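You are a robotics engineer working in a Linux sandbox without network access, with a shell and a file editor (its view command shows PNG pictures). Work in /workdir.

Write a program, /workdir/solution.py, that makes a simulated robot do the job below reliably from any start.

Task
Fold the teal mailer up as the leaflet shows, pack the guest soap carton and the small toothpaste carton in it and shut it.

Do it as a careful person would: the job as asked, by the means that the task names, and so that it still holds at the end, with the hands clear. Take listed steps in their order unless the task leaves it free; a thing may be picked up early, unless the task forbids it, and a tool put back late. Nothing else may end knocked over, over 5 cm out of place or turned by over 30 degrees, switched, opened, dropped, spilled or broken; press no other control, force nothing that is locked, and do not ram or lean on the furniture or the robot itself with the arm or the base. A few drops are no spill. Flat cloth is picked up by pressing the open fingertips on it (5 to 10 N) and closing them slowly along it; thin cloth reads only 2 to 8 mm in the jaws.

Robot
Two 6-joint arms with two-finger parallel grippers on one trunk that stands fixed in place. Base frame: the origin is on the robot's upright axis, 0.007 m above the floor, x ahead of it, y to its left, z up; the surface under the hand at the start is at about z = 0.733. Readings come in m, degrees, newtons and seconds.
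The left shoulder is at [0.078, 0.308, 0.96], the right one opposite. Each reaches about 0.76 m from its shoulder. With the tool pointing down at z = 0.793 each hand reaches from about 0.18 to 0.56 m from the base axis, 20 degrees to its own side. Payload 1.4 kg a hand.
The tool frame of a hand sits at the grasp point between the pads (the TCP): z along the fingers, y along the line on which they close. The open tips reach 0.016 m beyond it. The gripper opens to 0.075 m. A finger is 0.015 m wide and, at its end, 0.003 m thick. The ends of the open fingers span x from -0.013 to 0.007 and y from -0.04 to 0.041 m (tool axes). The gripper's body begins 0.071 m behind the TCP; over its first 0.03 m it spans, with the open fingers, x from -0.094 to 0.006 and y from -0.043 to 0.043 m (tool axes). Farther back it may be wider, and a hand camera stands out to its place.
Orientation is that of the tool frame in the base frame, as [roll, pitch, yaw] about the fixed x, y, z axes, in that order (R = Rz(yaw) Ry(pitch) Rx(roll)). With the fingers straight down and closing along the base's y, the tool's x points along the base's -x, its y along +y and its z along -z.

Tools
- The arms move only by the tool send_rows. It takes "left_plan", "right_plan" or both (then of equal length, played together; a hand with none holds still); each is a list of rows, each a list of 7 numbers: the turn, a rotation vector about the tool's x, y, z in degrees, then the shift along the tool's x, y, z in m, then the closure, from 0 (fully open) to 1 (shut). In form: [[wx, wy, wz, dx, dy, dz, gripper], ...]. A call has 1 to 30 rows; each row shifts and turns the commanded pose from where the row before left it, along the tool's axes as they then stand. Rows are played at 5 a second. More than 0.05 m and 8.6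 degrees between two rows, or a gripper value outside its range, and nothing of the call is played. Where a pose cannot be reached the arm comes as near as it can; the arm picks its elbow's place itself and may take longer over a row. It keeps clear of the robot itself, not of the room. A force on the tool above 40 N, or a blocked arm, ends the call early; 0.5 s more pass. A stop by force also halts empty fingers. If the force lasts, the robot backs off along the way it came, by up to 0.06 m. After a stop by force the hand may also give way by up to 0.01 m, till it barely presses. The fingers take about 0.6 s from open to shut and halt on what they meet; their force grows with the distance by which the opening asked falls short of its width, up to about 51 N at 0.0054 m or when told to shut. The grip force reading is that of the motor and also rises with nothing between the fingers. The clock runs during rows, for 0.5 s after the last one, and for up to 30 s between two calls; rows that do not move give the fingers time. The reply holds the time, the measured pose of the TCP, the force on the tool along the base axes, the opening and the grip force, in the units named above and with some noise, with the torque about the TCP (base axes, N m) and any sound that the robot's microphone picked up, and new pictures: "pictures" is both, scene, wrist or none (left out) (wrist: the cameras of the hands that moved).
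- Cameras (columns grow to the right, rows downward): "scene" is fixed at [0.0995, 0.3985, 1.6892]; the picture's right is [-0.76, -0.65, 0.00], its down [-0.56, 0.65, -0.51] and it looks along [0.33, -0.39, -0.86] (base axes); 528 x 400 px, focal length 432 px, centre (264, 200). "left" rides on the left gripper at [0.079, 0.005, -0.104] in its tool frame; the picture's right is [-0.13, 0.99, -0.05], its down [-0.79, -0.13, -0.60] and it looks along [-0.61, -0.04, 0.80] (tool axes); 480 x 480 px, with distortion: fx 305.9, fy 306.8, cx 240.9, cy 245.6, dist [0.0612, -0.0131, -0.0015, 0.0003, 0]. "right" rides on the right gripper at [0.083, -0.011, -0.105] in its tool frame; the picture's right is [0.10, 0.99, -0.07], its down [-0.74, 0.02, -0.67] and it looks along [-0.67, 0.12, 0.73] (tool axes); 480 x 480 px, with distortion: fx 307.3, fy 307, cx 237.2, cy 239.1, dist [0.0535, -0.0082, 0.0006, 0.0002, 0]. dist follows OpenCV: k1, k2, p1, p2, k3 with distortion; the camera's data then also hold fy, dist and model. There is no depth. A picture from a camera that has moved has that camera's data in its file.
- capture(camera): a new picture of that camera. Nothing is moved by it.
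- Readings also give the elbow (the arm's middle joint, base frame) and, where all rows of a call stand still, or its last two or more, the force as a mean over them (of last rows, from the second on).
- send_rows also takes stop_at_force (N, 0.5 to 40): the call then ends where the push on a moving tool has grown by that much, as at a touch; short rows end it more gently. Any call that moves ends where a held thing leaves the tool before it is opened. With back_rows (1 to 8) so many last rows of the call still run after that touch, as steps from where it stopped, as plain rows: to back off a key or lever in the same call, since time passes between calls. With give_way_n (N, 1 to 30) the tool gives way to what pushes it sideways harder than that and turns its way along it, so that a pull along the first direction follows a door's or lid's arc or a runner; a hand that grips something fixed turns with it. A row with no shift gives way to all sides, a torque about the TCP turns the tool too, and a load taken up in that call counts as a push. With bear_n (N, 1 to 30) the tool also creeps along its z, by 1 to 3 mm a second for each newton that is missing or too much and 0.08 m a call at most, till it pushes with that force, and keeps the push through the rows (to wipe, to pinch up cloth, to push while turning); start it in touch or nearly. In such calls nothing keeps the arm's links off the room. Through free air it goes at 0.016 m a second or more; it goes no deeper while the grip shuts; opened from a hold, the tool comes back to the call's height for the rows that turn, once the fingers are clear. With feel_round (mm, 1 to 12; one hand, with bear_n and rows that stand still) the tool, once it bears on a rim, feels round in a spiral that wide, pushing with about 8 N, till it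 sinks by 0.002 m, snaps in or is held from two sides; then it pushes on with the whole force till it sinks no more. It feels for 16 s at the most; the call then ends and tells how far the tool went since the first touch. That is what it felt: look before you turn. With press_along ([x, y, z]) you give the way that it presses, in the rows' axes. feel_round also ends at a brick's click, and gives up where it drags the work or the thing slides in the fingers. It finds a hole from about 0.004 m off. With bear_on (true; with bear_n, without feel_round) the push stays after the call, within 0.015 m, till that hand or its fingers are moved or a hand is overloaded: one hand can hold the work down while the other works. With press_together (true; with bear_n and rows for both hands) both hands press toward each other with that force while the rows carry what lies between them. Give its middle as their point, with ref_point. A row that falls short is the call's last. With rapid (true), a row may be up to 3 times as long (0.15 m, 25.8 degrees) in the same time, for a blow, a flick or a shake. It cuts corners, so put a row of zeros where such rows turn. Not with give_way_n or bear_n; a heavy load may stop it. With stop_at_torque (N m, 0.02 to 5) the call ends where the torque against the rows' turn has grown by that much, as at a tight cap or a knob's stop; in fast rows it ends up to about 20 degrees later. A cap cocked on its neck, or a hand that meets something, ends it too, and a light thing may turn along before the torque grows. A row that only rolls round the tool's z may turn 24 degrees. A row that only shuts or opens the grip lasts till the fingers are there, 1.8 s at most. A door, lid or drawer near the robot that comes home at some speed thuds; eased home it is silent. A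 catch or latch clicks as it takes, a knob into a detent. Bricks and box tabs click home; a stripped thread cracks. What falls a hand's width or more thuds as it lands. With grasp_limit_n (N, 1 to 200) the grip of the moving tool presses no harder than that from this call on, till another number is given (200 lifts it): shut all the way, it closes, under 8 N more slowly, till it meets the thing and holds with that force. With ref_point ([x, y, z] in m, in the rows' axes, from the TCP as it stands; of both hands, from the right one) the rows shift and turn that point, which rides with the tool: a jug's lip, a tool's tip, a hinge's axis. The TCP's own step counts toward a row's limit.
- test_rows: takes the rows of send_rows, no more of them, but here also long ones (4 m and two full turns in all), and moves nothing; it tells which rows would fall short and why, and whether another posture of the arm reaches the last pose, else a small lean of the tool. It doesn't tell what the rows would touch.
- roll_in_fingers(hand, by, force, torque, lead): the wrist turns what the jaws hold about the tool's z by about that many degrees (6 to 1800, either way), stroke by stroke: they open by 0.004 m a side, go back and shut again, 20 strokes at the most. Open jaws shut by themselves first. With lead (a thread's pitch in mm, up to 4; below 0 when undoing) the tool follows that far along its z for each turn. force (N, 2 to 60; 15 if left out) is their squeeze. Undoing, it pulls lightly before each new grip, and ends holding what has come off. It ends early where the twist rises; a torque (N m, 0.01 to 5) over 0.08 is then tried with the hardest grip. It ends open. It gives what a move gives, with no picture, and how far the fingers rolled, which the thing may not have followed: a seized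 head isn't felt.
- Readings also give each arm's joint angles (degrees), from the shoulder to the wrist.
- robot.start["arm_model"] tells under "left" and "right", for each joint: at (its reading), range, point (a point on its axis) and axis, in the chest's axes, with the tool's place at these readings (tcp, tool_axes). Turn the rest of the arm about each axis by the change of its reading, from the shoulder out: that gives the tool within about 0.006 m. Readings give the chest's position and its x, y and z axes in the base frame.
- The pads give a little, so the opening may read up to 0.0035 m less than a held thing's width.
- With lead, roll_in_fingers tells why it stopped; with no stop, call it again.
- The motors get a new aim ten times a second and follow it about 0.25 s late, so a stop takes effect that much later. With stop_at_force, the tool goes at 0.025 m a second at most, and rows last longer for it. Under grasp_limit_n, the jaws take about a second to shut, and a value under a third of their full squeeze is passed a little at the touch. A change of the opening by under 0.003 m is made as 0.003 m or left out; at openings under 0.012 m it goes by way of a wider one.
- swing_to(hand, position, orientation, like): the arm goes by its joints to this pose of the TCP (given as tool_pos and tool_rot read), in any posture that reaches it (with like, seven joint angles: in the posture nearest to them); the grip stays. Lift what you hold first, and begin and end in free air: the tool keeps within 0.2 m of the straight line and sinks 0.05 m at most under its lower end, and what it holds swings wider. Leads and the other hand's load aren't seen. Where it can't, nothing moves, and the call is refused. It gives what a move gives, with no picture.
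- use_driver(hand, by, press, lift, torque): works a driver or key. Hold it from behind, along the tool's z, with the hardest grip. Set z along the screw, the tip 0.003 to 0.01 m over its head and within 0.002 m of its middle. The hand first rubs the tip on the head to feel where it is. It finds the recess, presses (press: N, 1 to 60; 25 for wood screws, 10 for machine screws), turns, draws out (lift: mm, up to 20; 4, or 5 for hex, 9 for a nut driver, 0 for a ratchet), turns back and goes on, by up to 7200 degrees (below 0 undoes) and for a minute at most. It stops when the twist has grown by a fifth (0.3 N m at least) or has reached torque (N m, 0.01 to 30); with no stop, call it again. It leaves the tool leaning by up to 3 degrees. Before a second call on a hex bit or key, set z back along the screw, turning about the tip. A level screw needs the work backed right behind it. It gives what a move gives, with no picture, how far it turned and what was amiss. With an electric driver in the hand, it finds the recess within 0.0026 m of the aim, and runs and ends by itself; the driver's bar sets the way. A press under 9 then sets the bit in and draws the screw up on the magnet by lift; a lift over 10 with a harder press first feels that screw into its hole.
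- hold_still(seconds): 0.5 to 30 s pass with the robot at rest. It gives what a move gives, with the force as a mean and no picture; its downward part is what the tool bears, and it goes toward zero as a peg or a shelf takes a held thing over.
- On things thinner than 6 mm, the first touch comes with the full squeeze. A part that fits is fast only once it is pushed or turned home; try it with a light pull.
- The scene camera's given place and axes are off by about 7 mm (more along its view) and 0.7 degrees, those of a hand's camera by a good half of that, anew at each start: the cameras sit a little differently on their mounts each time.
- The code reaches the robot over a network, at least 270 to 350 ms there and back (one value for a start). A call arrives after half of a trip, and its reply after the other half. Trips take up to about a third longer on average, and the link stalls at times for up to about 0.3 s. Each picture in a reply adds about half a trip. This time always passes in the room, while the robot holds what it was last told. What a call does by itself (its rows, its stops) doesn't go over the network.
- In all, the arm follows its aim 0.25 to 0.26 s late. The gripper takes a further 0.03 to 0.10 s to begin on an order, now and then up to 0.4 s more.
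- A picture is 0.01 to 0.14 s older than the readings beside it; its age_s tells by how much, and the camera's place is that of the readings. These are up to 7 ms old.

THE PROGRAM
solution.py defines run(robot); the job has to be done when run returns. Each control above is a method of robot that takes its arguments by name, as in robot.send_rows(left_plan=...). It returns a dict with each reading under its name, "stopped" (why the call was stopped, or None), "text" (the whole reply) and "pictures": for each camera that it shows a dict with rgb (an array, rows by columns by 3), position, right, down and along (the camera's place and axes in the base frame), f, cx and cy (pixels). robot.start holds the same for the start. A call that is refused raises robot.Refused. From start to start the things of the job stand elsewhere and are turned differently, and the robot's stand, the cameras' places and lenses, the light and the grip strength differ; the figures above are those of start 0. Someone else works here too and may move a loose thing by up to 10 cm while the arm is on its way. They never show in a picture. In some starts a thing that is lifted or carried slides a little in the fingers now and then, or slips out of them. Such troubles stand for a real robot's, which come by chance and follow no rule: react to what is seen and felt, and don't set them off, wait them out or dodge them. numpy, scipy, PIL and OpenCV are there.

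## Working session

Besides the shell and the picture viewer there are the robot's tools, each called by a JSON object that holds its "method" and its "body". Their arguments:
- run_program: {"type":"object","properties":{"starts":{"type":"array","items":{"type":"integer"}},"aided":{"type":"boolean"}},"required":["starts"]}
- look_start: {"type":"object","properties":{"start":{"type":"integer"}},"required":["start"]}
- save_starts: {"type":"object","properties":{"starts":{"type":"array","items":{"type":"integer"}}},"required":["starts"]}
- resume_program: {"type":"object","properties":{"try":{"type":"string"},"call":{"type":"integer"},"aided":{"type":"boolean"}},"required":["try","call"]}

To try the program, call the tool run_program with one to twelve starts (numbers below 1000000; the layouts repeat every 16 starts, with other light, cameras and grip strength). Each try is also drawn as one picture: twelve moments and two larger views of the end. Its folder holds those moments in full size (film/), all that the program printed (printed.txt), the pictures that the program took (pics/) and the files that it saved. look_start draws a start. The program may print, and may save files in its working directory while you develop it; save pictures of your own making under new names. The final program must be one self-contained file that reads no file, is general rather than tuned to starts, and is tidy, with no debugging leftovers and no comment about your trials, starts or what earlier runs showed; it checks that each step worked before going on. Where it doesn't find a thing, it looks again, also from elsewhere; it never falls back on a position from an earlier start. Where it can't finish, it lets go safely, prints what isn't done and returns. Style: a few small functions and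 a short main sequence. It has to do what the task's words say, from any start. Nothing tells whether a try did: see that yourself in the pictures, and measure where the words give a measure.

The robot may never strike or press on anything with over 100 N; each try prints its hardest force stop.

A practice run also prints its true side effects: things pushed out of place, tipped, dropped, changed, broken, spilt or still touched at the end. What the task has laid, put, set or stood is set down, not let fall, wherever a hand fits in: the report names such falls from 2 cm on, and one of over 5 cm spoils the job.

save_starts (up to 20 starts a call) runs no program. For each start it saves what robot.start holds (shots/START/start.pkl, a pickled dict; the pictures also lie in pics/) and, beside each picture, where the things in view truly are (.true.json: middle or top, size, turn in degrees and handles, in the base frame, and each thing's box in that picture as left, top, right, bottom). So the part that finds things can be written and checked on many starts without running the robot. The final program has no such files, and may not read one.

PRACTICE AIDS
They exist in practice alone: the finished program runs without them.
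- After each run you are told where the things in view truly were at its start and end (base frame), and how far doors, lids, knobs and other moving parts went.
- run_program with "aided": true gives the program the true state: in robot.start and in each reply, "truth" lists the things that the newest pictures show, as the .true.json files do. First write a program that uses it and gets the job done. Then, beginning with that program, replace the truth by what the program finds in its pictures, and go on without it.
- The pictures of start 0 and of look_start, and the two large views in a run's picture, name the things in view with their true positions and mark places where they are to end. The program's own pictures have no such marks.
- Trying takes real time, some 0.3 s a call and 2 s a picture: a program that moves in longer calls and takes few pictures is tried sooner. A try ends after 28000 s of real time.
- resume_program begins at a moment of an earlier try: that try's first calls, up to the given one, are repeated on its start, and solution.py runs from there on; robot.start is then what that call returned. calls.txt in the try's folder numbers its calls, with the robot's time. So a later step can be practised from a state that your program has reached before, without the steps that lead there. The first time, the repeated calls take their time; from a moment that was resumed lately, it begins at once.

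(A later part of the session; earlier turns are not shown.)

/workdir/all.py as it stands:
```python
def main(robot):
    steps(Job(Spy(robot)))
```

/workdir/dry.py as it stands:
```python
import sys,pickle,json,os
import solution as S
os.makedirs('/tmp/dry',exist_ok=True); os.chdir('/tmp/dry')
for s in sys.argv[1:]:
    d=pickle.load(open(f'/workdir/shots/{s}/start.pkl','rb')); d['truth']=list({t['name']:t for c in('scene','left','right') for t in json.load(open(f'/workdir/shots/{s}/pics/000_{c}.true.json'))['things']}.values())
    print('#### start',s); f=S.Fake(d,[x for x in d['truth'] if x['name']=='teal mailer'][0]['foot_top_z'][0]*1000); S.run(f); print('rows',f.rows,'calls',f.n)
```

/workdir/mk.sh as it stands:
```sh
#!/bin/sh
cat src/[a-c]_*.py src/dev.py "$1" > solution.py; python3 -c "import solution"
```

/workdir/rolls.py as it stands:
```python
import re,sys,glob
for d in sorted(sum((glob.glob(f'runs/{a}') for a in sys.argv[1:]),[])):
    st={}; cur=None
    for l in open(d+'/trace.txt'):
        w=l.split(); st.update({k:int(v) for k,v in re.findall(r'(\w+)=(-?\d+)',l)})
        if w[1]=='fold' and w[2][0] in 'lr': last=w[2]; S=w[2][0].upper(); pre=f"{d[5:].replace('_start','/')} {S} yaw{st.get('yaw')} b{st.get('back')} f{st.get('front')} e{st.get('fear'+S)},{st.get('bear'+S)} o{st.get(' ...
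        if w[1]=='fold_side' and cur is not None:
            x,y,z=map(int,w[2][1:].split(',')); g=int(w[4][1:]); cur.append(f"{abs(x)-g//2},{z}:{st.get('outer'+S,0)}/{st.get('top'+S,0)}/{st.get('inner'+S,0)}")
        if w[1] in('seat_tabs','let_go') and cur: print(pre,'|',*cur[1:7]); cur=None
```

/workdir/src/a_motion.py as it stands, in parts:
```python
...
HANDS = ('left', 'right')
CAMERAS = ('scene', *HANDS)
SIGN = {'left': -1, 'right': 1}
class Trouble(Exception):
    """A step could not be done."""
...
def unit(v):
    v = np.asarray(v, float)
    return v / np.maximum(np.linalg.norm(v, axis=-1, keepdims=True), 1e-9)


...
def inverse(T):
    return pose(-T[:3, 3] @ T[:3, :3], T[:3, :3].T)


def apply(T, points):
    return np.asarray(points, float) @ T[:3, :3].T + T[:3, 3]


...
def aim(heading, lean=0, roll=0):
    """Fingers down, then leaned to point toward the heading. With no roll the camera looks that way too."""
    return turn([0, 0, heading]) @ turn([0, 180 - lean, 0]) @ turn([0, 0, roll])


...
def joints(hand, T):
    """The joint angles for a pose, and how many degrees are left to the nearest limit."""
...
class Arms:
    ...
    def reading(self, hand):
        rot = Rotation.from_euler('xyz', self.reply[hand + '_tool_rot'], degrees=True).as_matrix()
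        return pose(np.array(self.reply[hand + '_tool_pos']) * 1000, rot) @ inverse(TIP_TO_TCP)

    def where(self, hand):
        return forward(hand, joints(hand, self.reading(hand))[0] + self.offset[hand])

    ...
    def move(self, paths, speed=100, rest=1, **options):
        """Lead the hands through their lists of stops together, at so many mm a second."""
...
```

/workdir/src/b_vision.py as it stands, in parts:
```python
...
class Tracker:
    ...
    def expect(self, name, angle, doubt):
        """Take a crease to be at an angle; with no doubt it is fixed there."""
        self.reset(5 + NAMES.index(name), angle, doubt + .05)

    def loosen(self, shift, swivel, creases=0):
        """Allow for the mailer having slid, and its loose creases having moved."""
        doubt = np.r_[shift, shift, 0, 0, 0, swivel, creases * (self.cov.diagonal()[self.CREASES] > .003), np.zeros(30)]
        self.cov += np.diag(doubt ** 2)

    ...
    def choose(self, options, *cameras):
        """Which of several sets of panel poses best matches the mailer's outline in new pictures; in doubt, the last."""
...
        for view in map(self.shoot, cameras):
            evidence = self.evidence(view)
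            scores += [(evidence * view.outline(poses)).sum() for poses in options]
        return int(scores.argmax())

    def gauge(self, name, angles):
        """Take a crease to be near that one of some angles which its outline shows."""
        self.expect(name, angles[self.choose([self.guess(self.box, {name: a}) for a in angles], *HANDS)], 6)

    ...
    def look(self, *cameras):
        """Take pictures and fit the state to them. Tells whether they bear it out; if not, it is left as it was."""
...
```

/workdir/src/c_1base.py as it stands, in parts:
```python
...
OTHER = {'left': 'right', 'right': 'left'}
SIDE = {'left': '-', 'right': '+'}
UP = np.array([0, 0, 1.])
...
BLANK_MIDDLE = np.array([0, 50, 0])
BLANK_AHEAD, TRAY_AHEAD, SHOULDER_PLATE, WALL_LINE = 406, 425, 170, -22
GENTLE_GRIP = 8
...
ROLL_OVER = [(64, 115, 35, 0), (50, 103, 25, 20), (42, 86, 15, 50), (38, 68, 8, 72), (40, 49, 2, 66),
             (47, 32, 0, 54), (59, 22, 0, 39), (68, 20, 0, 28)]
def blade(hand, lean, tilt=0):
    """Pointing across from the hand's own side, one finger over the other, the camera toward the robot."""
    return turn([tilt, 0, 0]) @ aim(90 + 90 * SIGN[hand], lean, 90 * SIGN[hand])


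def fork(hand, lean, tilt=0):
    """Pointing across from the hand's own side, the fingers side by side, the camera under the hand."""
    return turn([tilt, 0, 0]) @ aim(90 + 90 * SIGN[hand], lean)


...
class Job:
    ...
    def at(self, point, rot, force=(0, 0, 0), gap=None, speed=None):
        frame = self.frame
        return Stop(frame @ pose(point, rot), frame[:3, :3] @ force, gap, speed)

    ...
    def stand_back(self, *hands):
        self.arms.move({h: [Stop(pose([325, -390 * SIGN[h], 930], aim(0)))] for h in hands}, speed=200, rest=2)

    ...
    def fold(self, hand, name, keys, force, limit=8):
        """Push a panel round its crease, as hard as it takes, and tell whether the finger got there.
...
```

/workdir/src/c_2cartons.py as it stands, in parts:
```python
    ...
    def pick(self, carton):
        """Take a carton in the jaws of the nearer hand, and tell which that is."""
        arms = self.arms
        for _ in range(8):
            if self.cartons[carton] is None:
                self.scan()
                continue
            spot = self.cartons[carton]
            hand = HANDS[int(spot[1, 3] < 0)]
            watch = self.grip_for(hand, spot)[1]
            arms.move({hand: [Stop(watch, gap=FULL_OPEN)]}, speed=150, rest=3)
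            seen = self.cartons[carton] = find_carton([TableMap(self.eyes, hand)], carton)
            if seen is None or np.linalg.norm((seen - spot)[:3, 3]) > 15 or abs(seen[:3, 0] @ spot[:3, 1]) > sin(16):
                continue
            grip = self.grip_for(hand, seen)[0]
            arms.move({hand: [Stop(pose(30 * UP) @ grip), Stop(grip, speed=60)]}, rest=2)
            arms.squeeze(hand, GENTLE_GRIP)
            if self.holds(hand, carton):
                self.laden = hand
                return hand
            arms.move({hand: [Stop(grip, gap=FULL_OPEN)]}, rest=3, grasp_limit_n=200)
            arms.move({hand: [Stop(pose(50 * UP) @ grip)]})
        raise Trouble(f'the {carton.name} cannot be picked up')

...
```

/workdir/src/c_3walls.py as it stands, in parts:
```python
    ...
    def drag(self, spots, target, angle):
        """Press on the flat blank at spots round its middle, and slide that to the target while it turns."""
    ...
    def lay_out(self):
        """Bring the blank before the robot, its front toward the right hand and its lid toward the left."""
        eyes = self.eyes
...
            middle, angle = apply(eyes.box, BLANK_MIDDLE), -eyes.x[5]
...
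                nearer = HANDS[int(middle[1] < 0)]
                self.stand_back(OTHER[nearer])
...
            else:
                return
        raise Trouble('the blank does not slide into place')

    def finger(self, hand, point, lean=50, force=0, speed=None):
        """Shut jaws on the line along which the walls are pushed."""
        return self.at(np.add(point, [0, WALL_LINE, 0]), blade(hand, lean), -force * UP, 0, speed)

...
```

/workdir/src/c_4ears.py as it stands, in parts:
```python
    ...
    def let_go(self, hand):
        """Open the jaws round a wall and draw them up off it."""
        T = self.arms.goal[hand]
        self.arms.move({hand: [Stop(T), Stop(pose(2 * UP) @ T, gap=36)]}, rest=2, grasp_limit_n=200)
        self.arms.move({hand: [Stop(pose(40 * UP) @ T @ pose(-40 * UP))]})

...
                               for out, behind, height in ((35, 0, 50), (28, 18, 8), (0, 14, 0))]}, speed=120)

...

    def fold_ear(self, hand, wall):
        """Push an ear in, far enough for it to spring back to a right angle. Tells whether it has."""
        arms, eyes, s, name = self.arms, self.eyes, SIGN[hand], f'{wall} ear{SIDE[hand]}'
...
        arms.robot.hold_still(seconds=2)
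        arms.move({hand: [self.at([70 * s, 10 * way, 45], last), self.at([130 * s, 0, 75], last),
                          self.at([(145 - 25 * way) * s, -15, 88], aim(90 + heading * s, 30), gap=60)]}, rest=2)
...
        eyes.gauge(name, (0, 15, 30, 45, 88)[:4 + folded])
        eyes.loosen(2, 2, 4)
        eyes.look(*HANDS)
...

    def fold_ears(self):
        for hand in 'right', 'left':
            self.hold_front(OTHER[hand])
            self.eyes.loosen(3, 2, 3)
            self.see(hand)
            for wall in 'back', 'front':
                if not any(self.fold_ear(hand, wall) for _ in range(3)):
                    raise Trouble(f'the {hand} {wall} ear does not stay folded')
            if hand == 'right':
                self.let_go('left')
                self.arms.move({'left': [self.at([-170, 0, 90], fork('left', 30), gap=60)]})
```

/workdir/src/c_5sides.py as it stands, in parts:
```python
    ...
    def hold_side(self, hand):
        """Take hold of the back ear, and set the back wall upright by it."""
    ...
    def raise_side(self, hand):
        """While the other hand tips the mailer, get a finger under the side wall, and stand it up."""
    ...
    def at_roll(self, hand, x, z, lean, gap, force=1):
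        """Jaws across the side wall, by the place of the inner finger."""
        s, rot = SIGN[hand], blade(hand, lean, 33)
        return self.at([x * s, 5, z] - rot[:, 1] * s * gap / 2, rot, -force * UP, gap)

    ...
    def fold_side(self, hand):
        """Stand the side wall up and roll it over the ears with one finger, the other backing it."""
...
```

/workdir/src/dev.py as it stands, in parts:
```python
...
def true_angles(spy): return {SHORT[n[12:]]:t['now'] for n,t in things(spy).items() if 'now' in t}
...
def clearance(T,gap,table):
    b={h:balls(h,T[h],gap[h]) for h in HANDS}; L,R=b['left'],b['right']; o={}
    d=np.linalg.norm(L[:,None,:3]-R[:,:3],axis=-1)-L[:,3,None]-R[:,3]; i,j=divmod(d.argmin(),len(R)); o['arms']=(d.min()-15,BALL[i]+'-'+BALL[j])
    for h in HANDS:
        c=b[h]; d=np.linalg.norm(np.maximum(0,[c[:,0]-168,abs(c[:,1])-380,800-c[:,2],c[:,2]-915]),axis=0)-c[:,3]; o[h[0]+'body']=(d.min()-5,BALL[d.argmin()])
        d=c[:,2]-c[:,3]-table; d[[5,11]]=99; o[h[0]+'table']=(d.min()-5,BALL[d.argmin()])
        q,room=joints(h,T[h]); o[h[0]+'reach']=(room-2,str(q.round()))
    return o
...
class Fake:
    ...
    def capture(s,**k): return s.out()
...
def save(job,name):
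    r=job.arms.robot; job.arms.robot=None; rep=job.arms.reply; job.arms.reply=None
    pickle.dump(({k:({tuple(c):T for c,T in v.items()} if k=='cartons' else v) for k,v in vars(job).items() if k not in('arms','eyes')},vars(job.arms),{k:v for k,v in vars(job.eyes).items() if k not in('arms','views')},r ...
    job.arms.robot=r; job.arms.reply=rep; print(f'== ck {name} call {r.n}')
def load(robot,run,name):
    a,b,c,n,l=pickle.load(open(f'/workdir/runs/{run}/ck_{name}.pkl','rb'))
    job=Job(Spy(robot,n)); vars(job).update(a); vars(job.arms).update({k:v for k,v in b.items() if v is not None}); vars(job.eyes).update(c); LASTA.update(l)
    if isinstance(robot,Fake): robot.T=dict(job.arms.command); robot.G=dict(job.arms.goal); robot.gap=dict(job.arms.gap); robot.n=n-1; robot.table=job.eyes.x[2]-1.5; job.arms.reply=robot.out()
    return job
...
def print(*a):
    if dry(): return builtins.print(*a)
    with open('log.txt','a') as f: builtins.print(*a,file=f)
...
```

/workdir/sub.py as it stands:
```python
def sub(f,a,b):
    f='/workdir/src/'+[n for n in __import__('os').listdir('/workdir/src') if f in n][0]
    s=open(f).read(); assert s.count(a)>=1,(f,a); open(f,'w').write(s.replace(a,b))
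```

```bash
cd /workdir && python3 - <<'E'
from sub import sub
s=open('src/c_4ears.py').read()
a=s.index('    def fold_ear('); b=s.index('    def fold_ears')
new='''    def get_behind(self, hand, name, spot, rot):
        """Bring the shut jaws round an ear's outer edge to a spot on its back."""
        panel = inverse(self.frame) @ self.eyes.panel(name)
        self.arms.move({hand: [self.at(apply(panel, spot + [out * SIGN[hand], 0, -behind]) + height * UP, rot, gap=0)
                               for out, behind, height in ((35, 0, 50), (28, 18, 8), (0, 14, 0))]}, speed=120)

    def break_ear(self, hand, name, spot, rot):
        """Push a back ear over its crease's first stiffness with the finger's edge, then turn the hand clear of the wing."""
        edge_on = blade(hand, 55, 20)
        self.get_behind(hand, name, spot, edge_on)
        self.eyes.expect('back', 72, 3)
        self.fold(hand, name, [(self.eyes.angle(name), spot, edge_on), (60, spot, edge_on)], 1)
        self.eyes.expect(name, 15, 5)
        back = apply(inverse(self.frame) @ self.eyes.panel(name), spot)
        self.arms.move({hand: [self.at(back, edge_on), self.at(back, rot)]})

    def fold_ear(self, hand, wall):
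        """Push an ear in, far enough for it to spring back to a right angle. Tells whether it has."""
        arms, eyes, s, name = self.arms, self.eyes, SIGN[hand], f'{wall} ear{SIDE[hand]}'
        way, first, last, heading = {'back': (1, fork(hand, 50, 22), fork(hand, 50, 15), 20),
                                     'front': (-1, fork(hand, 42, 22), fork(hand, 45), 90)}[wall]
        start, end, slope = np.array([132 * s, 77 * way, -4]), np.array([128 * s, 90 * way, -4]), eyes.angle(wall)
        (self.break_ear if wall == 'back' else self.get_behind)(hand, name, start, first)
        folded = self.fold(hand, name, [(eyes.angle(name), start, first), (65, start, first), (100, end, last), (160, end, last)], 1)
        arms.robot.hold_still(seconds=2)
        arms.move({hand: [self.at([70 * s, 10 * way, 45], last), self.at([130 * s, 0, 75], last),
                          self.at([(145 - 25 * way) * s, -15, 88], aim(90 + heading * s, 30), gap=60)]}, rest=2)
        eyes.expect(wall, slope, 5)
        eyes.gauge(name, (0, 15, 30, 45, 88)[:4 + folded])
        eyes.loosen(2, 2, 4)
        eyes.look(*HANDS)
        return eyes.angle(name) > 58

'''
open('src/c_4ears.py','w').write(s[:a]+new+s[b:])
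sub('vision','''best matches the mailer's outline in new pictures."""
        scores = np.zeros(len(options))''','''best matches the mailer's outline in new pictures; in doubt, the last."""
        scores = np.linspace(0, 400, len(options))''')
s=open('src/c_3walls.py').read()
a=s.index('        for _ in range(8):\n            middle'); b=s.index('    def finger(')
new='''        for slack in range(10):
            middle, angle = apply(eyes.box, BLANK_MIDDLE), -eyes.x[5]
            way = [self.ahead if abs(angle) > 50 else BLANK_AHEAD, 10, middle[2]] - middle
            under_robot = apply(eyes.box, [-225, -50, 0])[0] < SHOULDER_PLATE - slack
            if np.linalg.norm(way) > 90:
                nearer = HANDS[int(middle[1] < 0)]
                self.stand_back(OTHER[nearer])
                self.drag({nearer: np.zeros(3)}, middle + way, 0)
            elif np.linalg.norm(way) > 20 + slack or abs(angle) > 12 or under_robot:
                self.drag({h: [0, -105 * SIGN[h], 0] for h in HANDS}, middle + way + 5 * unit(way), np.clip(1.2 * angle, -58, 58))
            else:
                return
        raise Trouble('the blank does not slide into place')

'''
open('src/c_3walls.py','w').write(s[:a]+new+s[b:])
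sub('1base','406, 425, 167','406, 425, 170')
E
cat > e29.py <<'E'
def lag(job,tag):
    a=job.arms; A=true_angles(a.robot)
    builtins.print(a.robot.n,tag,*[f"{h[0]} {(inverse(job.frame)@a.where(h))[:3,3].round()} q{joints(h,a.reading(h))[0].round()} d{joints(h,a.command[h])[0]-joints(h,a.reading(h))[0]}" for h in HANDS],*[f"{A.get(k+'L',np.nan):.0f}" for k in('outer','top','inner')],
      'clear read %.0f %s'%clearance({h:a.command[h] for h in HANDS},a.gap,0)['arms'],'true %.0f %s'%clearance({h:a.where(h) for h in HANDS},a.gap,0)['arms'])
def main(robot):
    job=load(robot,'075_start15','5'); job.fold_side('right'); hand='left'
    job.hold_side('right'); job.let_go(hand); job.arms.clicks=0; job.raise_side(hand); save(job,'raised'); lag(job,'up')
    for spot in ROLL_OVER[:6]:
        job.arms.move({hand:[job.at_roll(hand,*spot)]},speed=40); lag(job,spot[:2])
        if spot[1] in(86,68,49): [job.arms.robot.capture(camera=c) for c in CAMERAS]
E
./mk.sh e29.py; grep 'ck 5' runs/075_start15/log.txt
```

```text
== ck 5 call 244
```

{"method": "resume_program", "body": {"try": "075_start15", "call": 244, "aided": true}}

```text
start 15: the program ran to its end; ended at 598 s after 64 calls; force stops 0; side effects: gift box right side is still touched; gift box right inner is still touched; gift box left inner is still touched; gift box lid is still touched; picture: runs/076_start15/film.png
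truly, at the start (base frame, m): teal mailer middle [0.446, -0.034, 0.746], turned -134.0 degrees; guest soap carton middle [0.571, 0.289, 0.753], turned 164.0 degrees; teal mailer inside top [0.449, -0.037, 0.747], turned -134.0 degrees; small toothpaste carton middle [0.435, -0.338, 0.754], turned 107.0 degrees; teal mailer front wall middle [0.383, 0.027, 0.746], turned to 0.0 degrees (shut 90.0, open 0.0); teal mailer left front ear middle [0.464, 0.109, 0.746], turned to -0.0 degrees (shut 90.0, open 0.0); teal mailer right front ear middle [0.304, -0.056, 0.746], turned to -0.0 degrees (shut 90.0, open 0.0); teal mailer left outer wall middle [0.533, 0.056, 0.746], turned to -0.0 degrees (shut 90.0, open 0.0); teal mailer right outer wall middle [0.359, -0.124, 0.746], turned to -0.0 degrees (shut 90.0, open 0.0); teal mailer left wall top middle [0.557, 0.081, 0.746], turned to 0.0 degrees (shut 90.0, open 0.0); teal mailer right wall top middle [0.334, -0.149, 0.746], turned to 0.0 degrees (shut 90.0, open 0.0); teal mailer left inner wall middle [0.581, 0.105, 0.746], turned to 0.0 degrees (shut 90.0, open 0.0); teal mailer back wall middle [0.509, -0.095, 0.746], turned to -0.0 degrees (shut 90.0, open 0.0); teal mailer right inner wall middle [0.311, -0.173, 0.746], turned to 0.0 degrees (shut 90.0, open 0.0); teal mailer left back ear middle [0.588, -0.012, 0.746], turned to 0.0 degrees (shut 90.0, open 0.0); teal mailer right back ear middle [0.428, -0.177, 0.746], turned to 0.0 degrees (shut 90.0, open 0.0)
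truly, at the end (base frame, m): teal mailer middle [0.429, 0.009, 0.746], turned -91.0 degrees; guest soap carton middle [0.571, 0.289, 0.753], turned 164.0 degrees; small toothpaste carton middle [0.525, -0.429, 0.754], turned -90.0 degrees; teal mailer left inner wall middle [0.43, 0.074, 0.788], turned to 38.4 degrees (shut 90.0, open 0.0); teal mailer right inner wall middle [0.428, -0.078, 0.779], turned to 98.4 degrees (shut 90.0, open 0.0); teal mailer right outer wall middle [0.428, -0.085, 0.778], turned to 90.1 degrees (shut 90.0, open 0.0); teal mailer right back ear middle [0.461, -0.082, 0.777], turned to 89.6 degrees (shut 90.0, open 0.0); teal mailer right wall top middle [0.428, -0.081, 0.809], turned to 82.0 degrees (shut 90.0, open 0.0); teal mailer left outer wall middle [0.43, 0.103, 0.778], turned to 88.3 degrees (shut 90.0, open 0.0); teal mailer left wall top middle [0.43, 0.1, 0.809], turned to 95.4 degrees (shut 90.0, open 0.0); teal mailer left front ear middle [0.397, 0.099, 0.777], turned to 90.0 degrees (shut 90.0, open 0.0); teal mailer right front ear middle [0.395, -0.081, 0.777], turned to 89.6 degrees (shut 90.0, open 0.0); teal mailer front wall middle [0.371, 0.009, 0.777], turned to 88.0 degrees (shut 90.0, open 0.0); teal mailer right lid wing middle [0.491, -0.097, 0.864], turned to -0.9 degrees (shut 90.0, open 0.0); teal mailer back wall middle [0.487, 0.008, 0.778], turned to 87.7 degrees (shut 90.0, open 0.0); teal mailer left lid wing middle [0.493, 0.113, 0.864], turned to -0.3 degrees (shut 90.0, open 0.0)
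truly, parts that move: teal mailer front wall turns from 90 (shut) to 0 (open) degrees: 0 at the start, 0 to 146.5 on the way, 88 at the end; teal mailer left front ear turns from 90 (shut) to 0 (open) degrees: -0 at the start, -23.5 to 163.6 on the way, 90 at the end; teal mailer right front ear turns from 90 (shut) to 0 (open) degrees: -0 at the start, -23.5 to 162.1 on the way, 89.6 at the end; teal mailer left outer wall turns from 90 (shut) to 0 (open) degrees: -0 at the start, -0.3 to 90.4 on the way, 88.3 at the end; teal mailer right outer wall turns from 90 (shut) to 0 (open) degrees: -0 at the start, -0 to 90.4 on the way, 90.1 at the end; teal mailer left wall top turns from 90 (shut) to 0 (open) degrees: 0 at the start, 0 to 95.4 on the way, 95.4 at the end; teal mailer right wall top turns from 90 (shut) to 0 (open) degrees: 0 at the start, 0 to 99.4 on the way, 82 at the end; teal mailer left inner wall turns from 90 (shut) to 0 (open) degrees: 0 at the start, 0 to 39.3 on the way, 38.4 at the end
293 up l [-83.  -2. 114.] q[-13.  21. 119.   4.  40. -13.] d[-0.6 -1.3  0.3 -1.  -0.9 -1.2] r [88. 17. 24.] q[ 35.  33. 113.   5.  19.  35.] d[ 0.1  4.   1.9  4.2 -1.  -0.9] 90 9 7 clear read 87 tip-motor true 105 baseb-motor
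294 (64, 115) l [-68.  -3. 110.] q[-21.  17. 123.  -1.  23. -17.] d[-0.7 -0.8  0.5 -1.5 -1.5 -0.9] r [88. 17. 24.] q[ 35.  33. 113.   5.  19.  35.] d[ 0.1  4.   1.9  4.2 -1.  -0.9] 90 22 13 clear read 70 fing-motor true 74 baseb-motor
295 (50, 103) l [-62.  -1.  94.] q[-26.  19. 121.   2.  10. -20.] d[-0.5  1.6 -1.3  0.6 -1.4 -1.1] r [88. 18. 24.] q[ 35.  33. 113.   5.  19.  35.] d[ 0.1  4.   1.9  4.1 -1.1 -0.8] 90 46 14 clear read 51 baseb-motor true 54 baseb-motor
296 (42, 86) l [-62.   2.  80.] q[-30.  21. 119.   4.  -0. -23.] d[-0.1  1.8 -1.1  1.3 -2.1 -0.5] r [88. 18. 24.] q[ 35.  33. 113.   5.  19.  35.] d[ 0.1  4.   1.9  4.1 -1.1 -0.8] 90 65 12 clear read 42 fback-motor true 44 baseb-motor
300 (38, 68) l [-70.   2.  61.] q[-32.  24. 118.   5.  -8. -26.] d[-0.2  1.6 -1.2  1.6 -2.  -0.5] r [88. 18. 24.] q[ 35.  33. 113.   5.  19.  35.] d[ 0.1  4.   1.9  4.1 -1.1 -0.8] 86 90 10 clear read 37 motor-motor true 27 motor-motor
304 (40, 49) l [-69.   3.  49.] q[-35.  28. 114.   8. -15. -29.] d[-0.1  1.7 -0.6  1.1 -1.3 -0.6] r [88. 18. 24.] q[ 35.  33. 112.   5.  19.  35.] d[ 0.1  3.9  2.   4.  -1.2 -0.9] 84 79 39 clear read 8 motor-motor true -0 motor-motor
308 (47, 32) l [-69.   3.  31.] q[-36.  31. 114.   6. -17. -30.] d[-0.   1.5 -0.9  0.4 -1.1 -0.4] r [88. 18. 24.] q[ 35.  33. 112.   5.  19.  35.] d[ 0.1  3.9  2.   4.  -1.2 -0.9] 88 95 38 clear read -5 motor-motor true -10 motor-motor
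```

```bash
cd /workdir && sed -i 's/\*cur\[1:7\]/*cur[:5]/' rolls.py && python3 rolls.py '073_start[059]' '074_start12' '075_*' | cut -d' ' -f1,2,8-12; grep -h -m1 -A1 'seat_tabs l' runs/073_start[059]/trace.txt runs/074_start12/trace.txt | cut -c1-60;  grep -h -m1 'seat_tabs r' runs/073_start[059]/trace.txt runs/074_start12/trace.txt runs/075_start{2,14,15}/trace.txt| cut -c1-60; grep -h 'raise_side l-\?[0-9][0-9],' runs/075_start{2,14,15}/trace.txt | cut -c1-70
```

```text
073/0 R | 68,112:90/16/13 48,96:90/40/13 36,80:90/60/13 31,64:90/78/13
073/0 L | 69,108:90/22/13 50,94:90/45/13 37,79:90/65/12 31,62:89/84/12
073/5 R | 68,112:90/18/13 49,97:90/41/13 37,80:90/62/13 33,63:87/85/13
073/5 L | 67,107:90/21/13 51,93:90/42/13 36,78:90/63/13 31,60:88/84/13
073/9 R | 66,110:90/20/13 47,95:90/43/13 35,80:90/62/13 31,62:87/85/12
073/9 L | 68,109:90/21/13 49,95:90/43/13 36,79:90/62/13 31,63:87/83/12
074/12 R | 67,112:90/20/13 51,96:90/40/13 36,80:90/61/13 33,64:87/83/12
074/12 L | 69,112:90/16/13 50,98:90/40/13 36,80:90/63/13 34,62:86/88/13
075/10 R | 78,100:90/4/3 70,87:90/5/3 64,75:90/8/3 64,69:90/12/3
075/14 R | 78,104:90/6/3 60,94:90/18/11 41,76:90/56/11 33,63:90/79/11
075/14 L | 70,109:90/26/13 52,94:90/46/13 38,79:90/64/13 48,65:70/32/0
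075/15 R | 66,110:90/21/13 47,96:90/41/13 34,81:90/60/13 30,64:87/82/13
075/15 L | 68,109:90/22/13 50,94:90/46/13 35,80:90/65/13 53,65:54/54/0
075/2 R | 65,111:90/21/13 47,96:90/43/13 34,79:90/64/13 32,61:86/87/11
075/2 L | 68,110:90/23/13 50,94:90/45/13 36,80:90/64/12 41,69:64/103/3
279 seat_tabs l-89,9,20 F0,-0,-1 w8 fearL=90 innerL=111 topL
280 seat_tabs l-89,8,13 F-0,-1,-2 w9 innerL=100 topL=80
--
368 seat_tabs l-86,7,23 F-0,1,-2 w8 fearL=90 innerL=110 topL
369 seat_tabs l-85,6,16 F-0,0,-3 w10 innerL=100 topL=80
--
277 seat_tabs l-90,8,21 F0,0,-2 w8 fearL=90 innerL=107 topL=
278 seat_tabs l-90,7,16 F1,1,-4 w10 innerL=99 topL=81
--
325 seat_tabs l-87,8,21 F-0,1,-2 w8 innerL=106 topL=74
326 seat_tabs l-86,7,17 F0,1,-4 w10 innerL=100 topL=81
249 seat_tabs r85,6,23 F-0,2,-4 w8 Y=12 fearL=92 innerR=111 
338 seat_tabs r87,7,24 F1,-0,-0 w9 innerR=106 topR=74
247 seat_tabs r85,7,23 F1,0,-1 w9 innerR=109 topR=71
295 seat_tabs r87,5,24 F1,-0,-1 w9 innerR=108 topR=72
324 seat_tabs r85,7,22 F0,1,-1 w9 fearR=90 innerR=108 topR=7
278 seat_tabs r74,15,31 F2,-0,-1 w16 fearR=89 innerR=94 oute
272 seat_tabs r87,10,24 F-0,1,-2 w9 innerR=109 topR=71
308 raise_side l-96,20,23 F0,-0,-1 w2 Z=760 bearL=89 outerL=6 tilt=6
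310 raise_side l-93,18,22 F0,-1,-9 w2 r204,-7,18 F1,0,1 w0 Z=750 inner
262 raise_side l-96,20,24 F0,-1,-1 w2 Z=757 outerL=6 tilt=6
264 raise_side l-92,17,22 F0,-0,-10 w2 r206,-8,18 F0,0,1 w0 Z=747 inne
256 raise_side l-93,17,25 F0,1,-4 w2 Z=756 bearL=89 outerL=6 tilt=7
258 raise_side l-88,15,23 F0,1,-11 w2 r204,-7,18 F1,0,1 w0 Z=746 inner
```

```bash
cd /workdir && python3 - <<'E'
from sub import sub
sub('1base',"""[(64, 115, 35, 0), (50, 103, 25, 20), (42, 86, 15, 50), (38, 68, 8, 72), (40, 49, 2, 66),
             (47, 32, 0, 54),""","""[(65, 113, 33, 0), (53, 100, 20, 36), (47, 85, 10, 68), (44, 67, 6, 68), (44, 49, 2, 63),
             (49, 32, 0, 52),""")
sub('5sides',"[self.at_roll(hand, *spot)]}, speed=40)","[self.at_roll(hand, *spot)]}, speed=20)")
E
./mk.sh all.py; python3 dry.py 11 2>&1 | cut -c1-200 | sed -n '/ck 4/,/ck 6/p' | grep -v seat_tabs
```

```text
== ck 4 call 74
  !! call 76 hold_front l fing/front  -4 @10
  !! call 108 hold_front r fing/front  -4 @10
== ck 5 call 136
  !! call 140 hold_side l fing/back ear-  -1 @8; arms motor-motor -1 @8
  !! call 151 fold r fing/inner+  -1 @3
  !! call 157 fold_side r body/inner+  -10 @4
  !! call 158 fold_side arms motor-motor -2 @4
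  !! call 159 fold_side r cyl/inner+  -1 @2
  !! call 166 hold_side r fing/outer+  -3 @12; r fing/top+  -3 @7; r fing/inner+  -3 @12
  !! call 177 fold l fing/inner-  -1 @3
  !! call 183 fold_side l body/inner-  -10 @4
  !! call 184 fold_side arms motor-motor -2 @4
  !! call 185 fold_side l cyl/inner-  -1 @2
== ck 6 call 193
```

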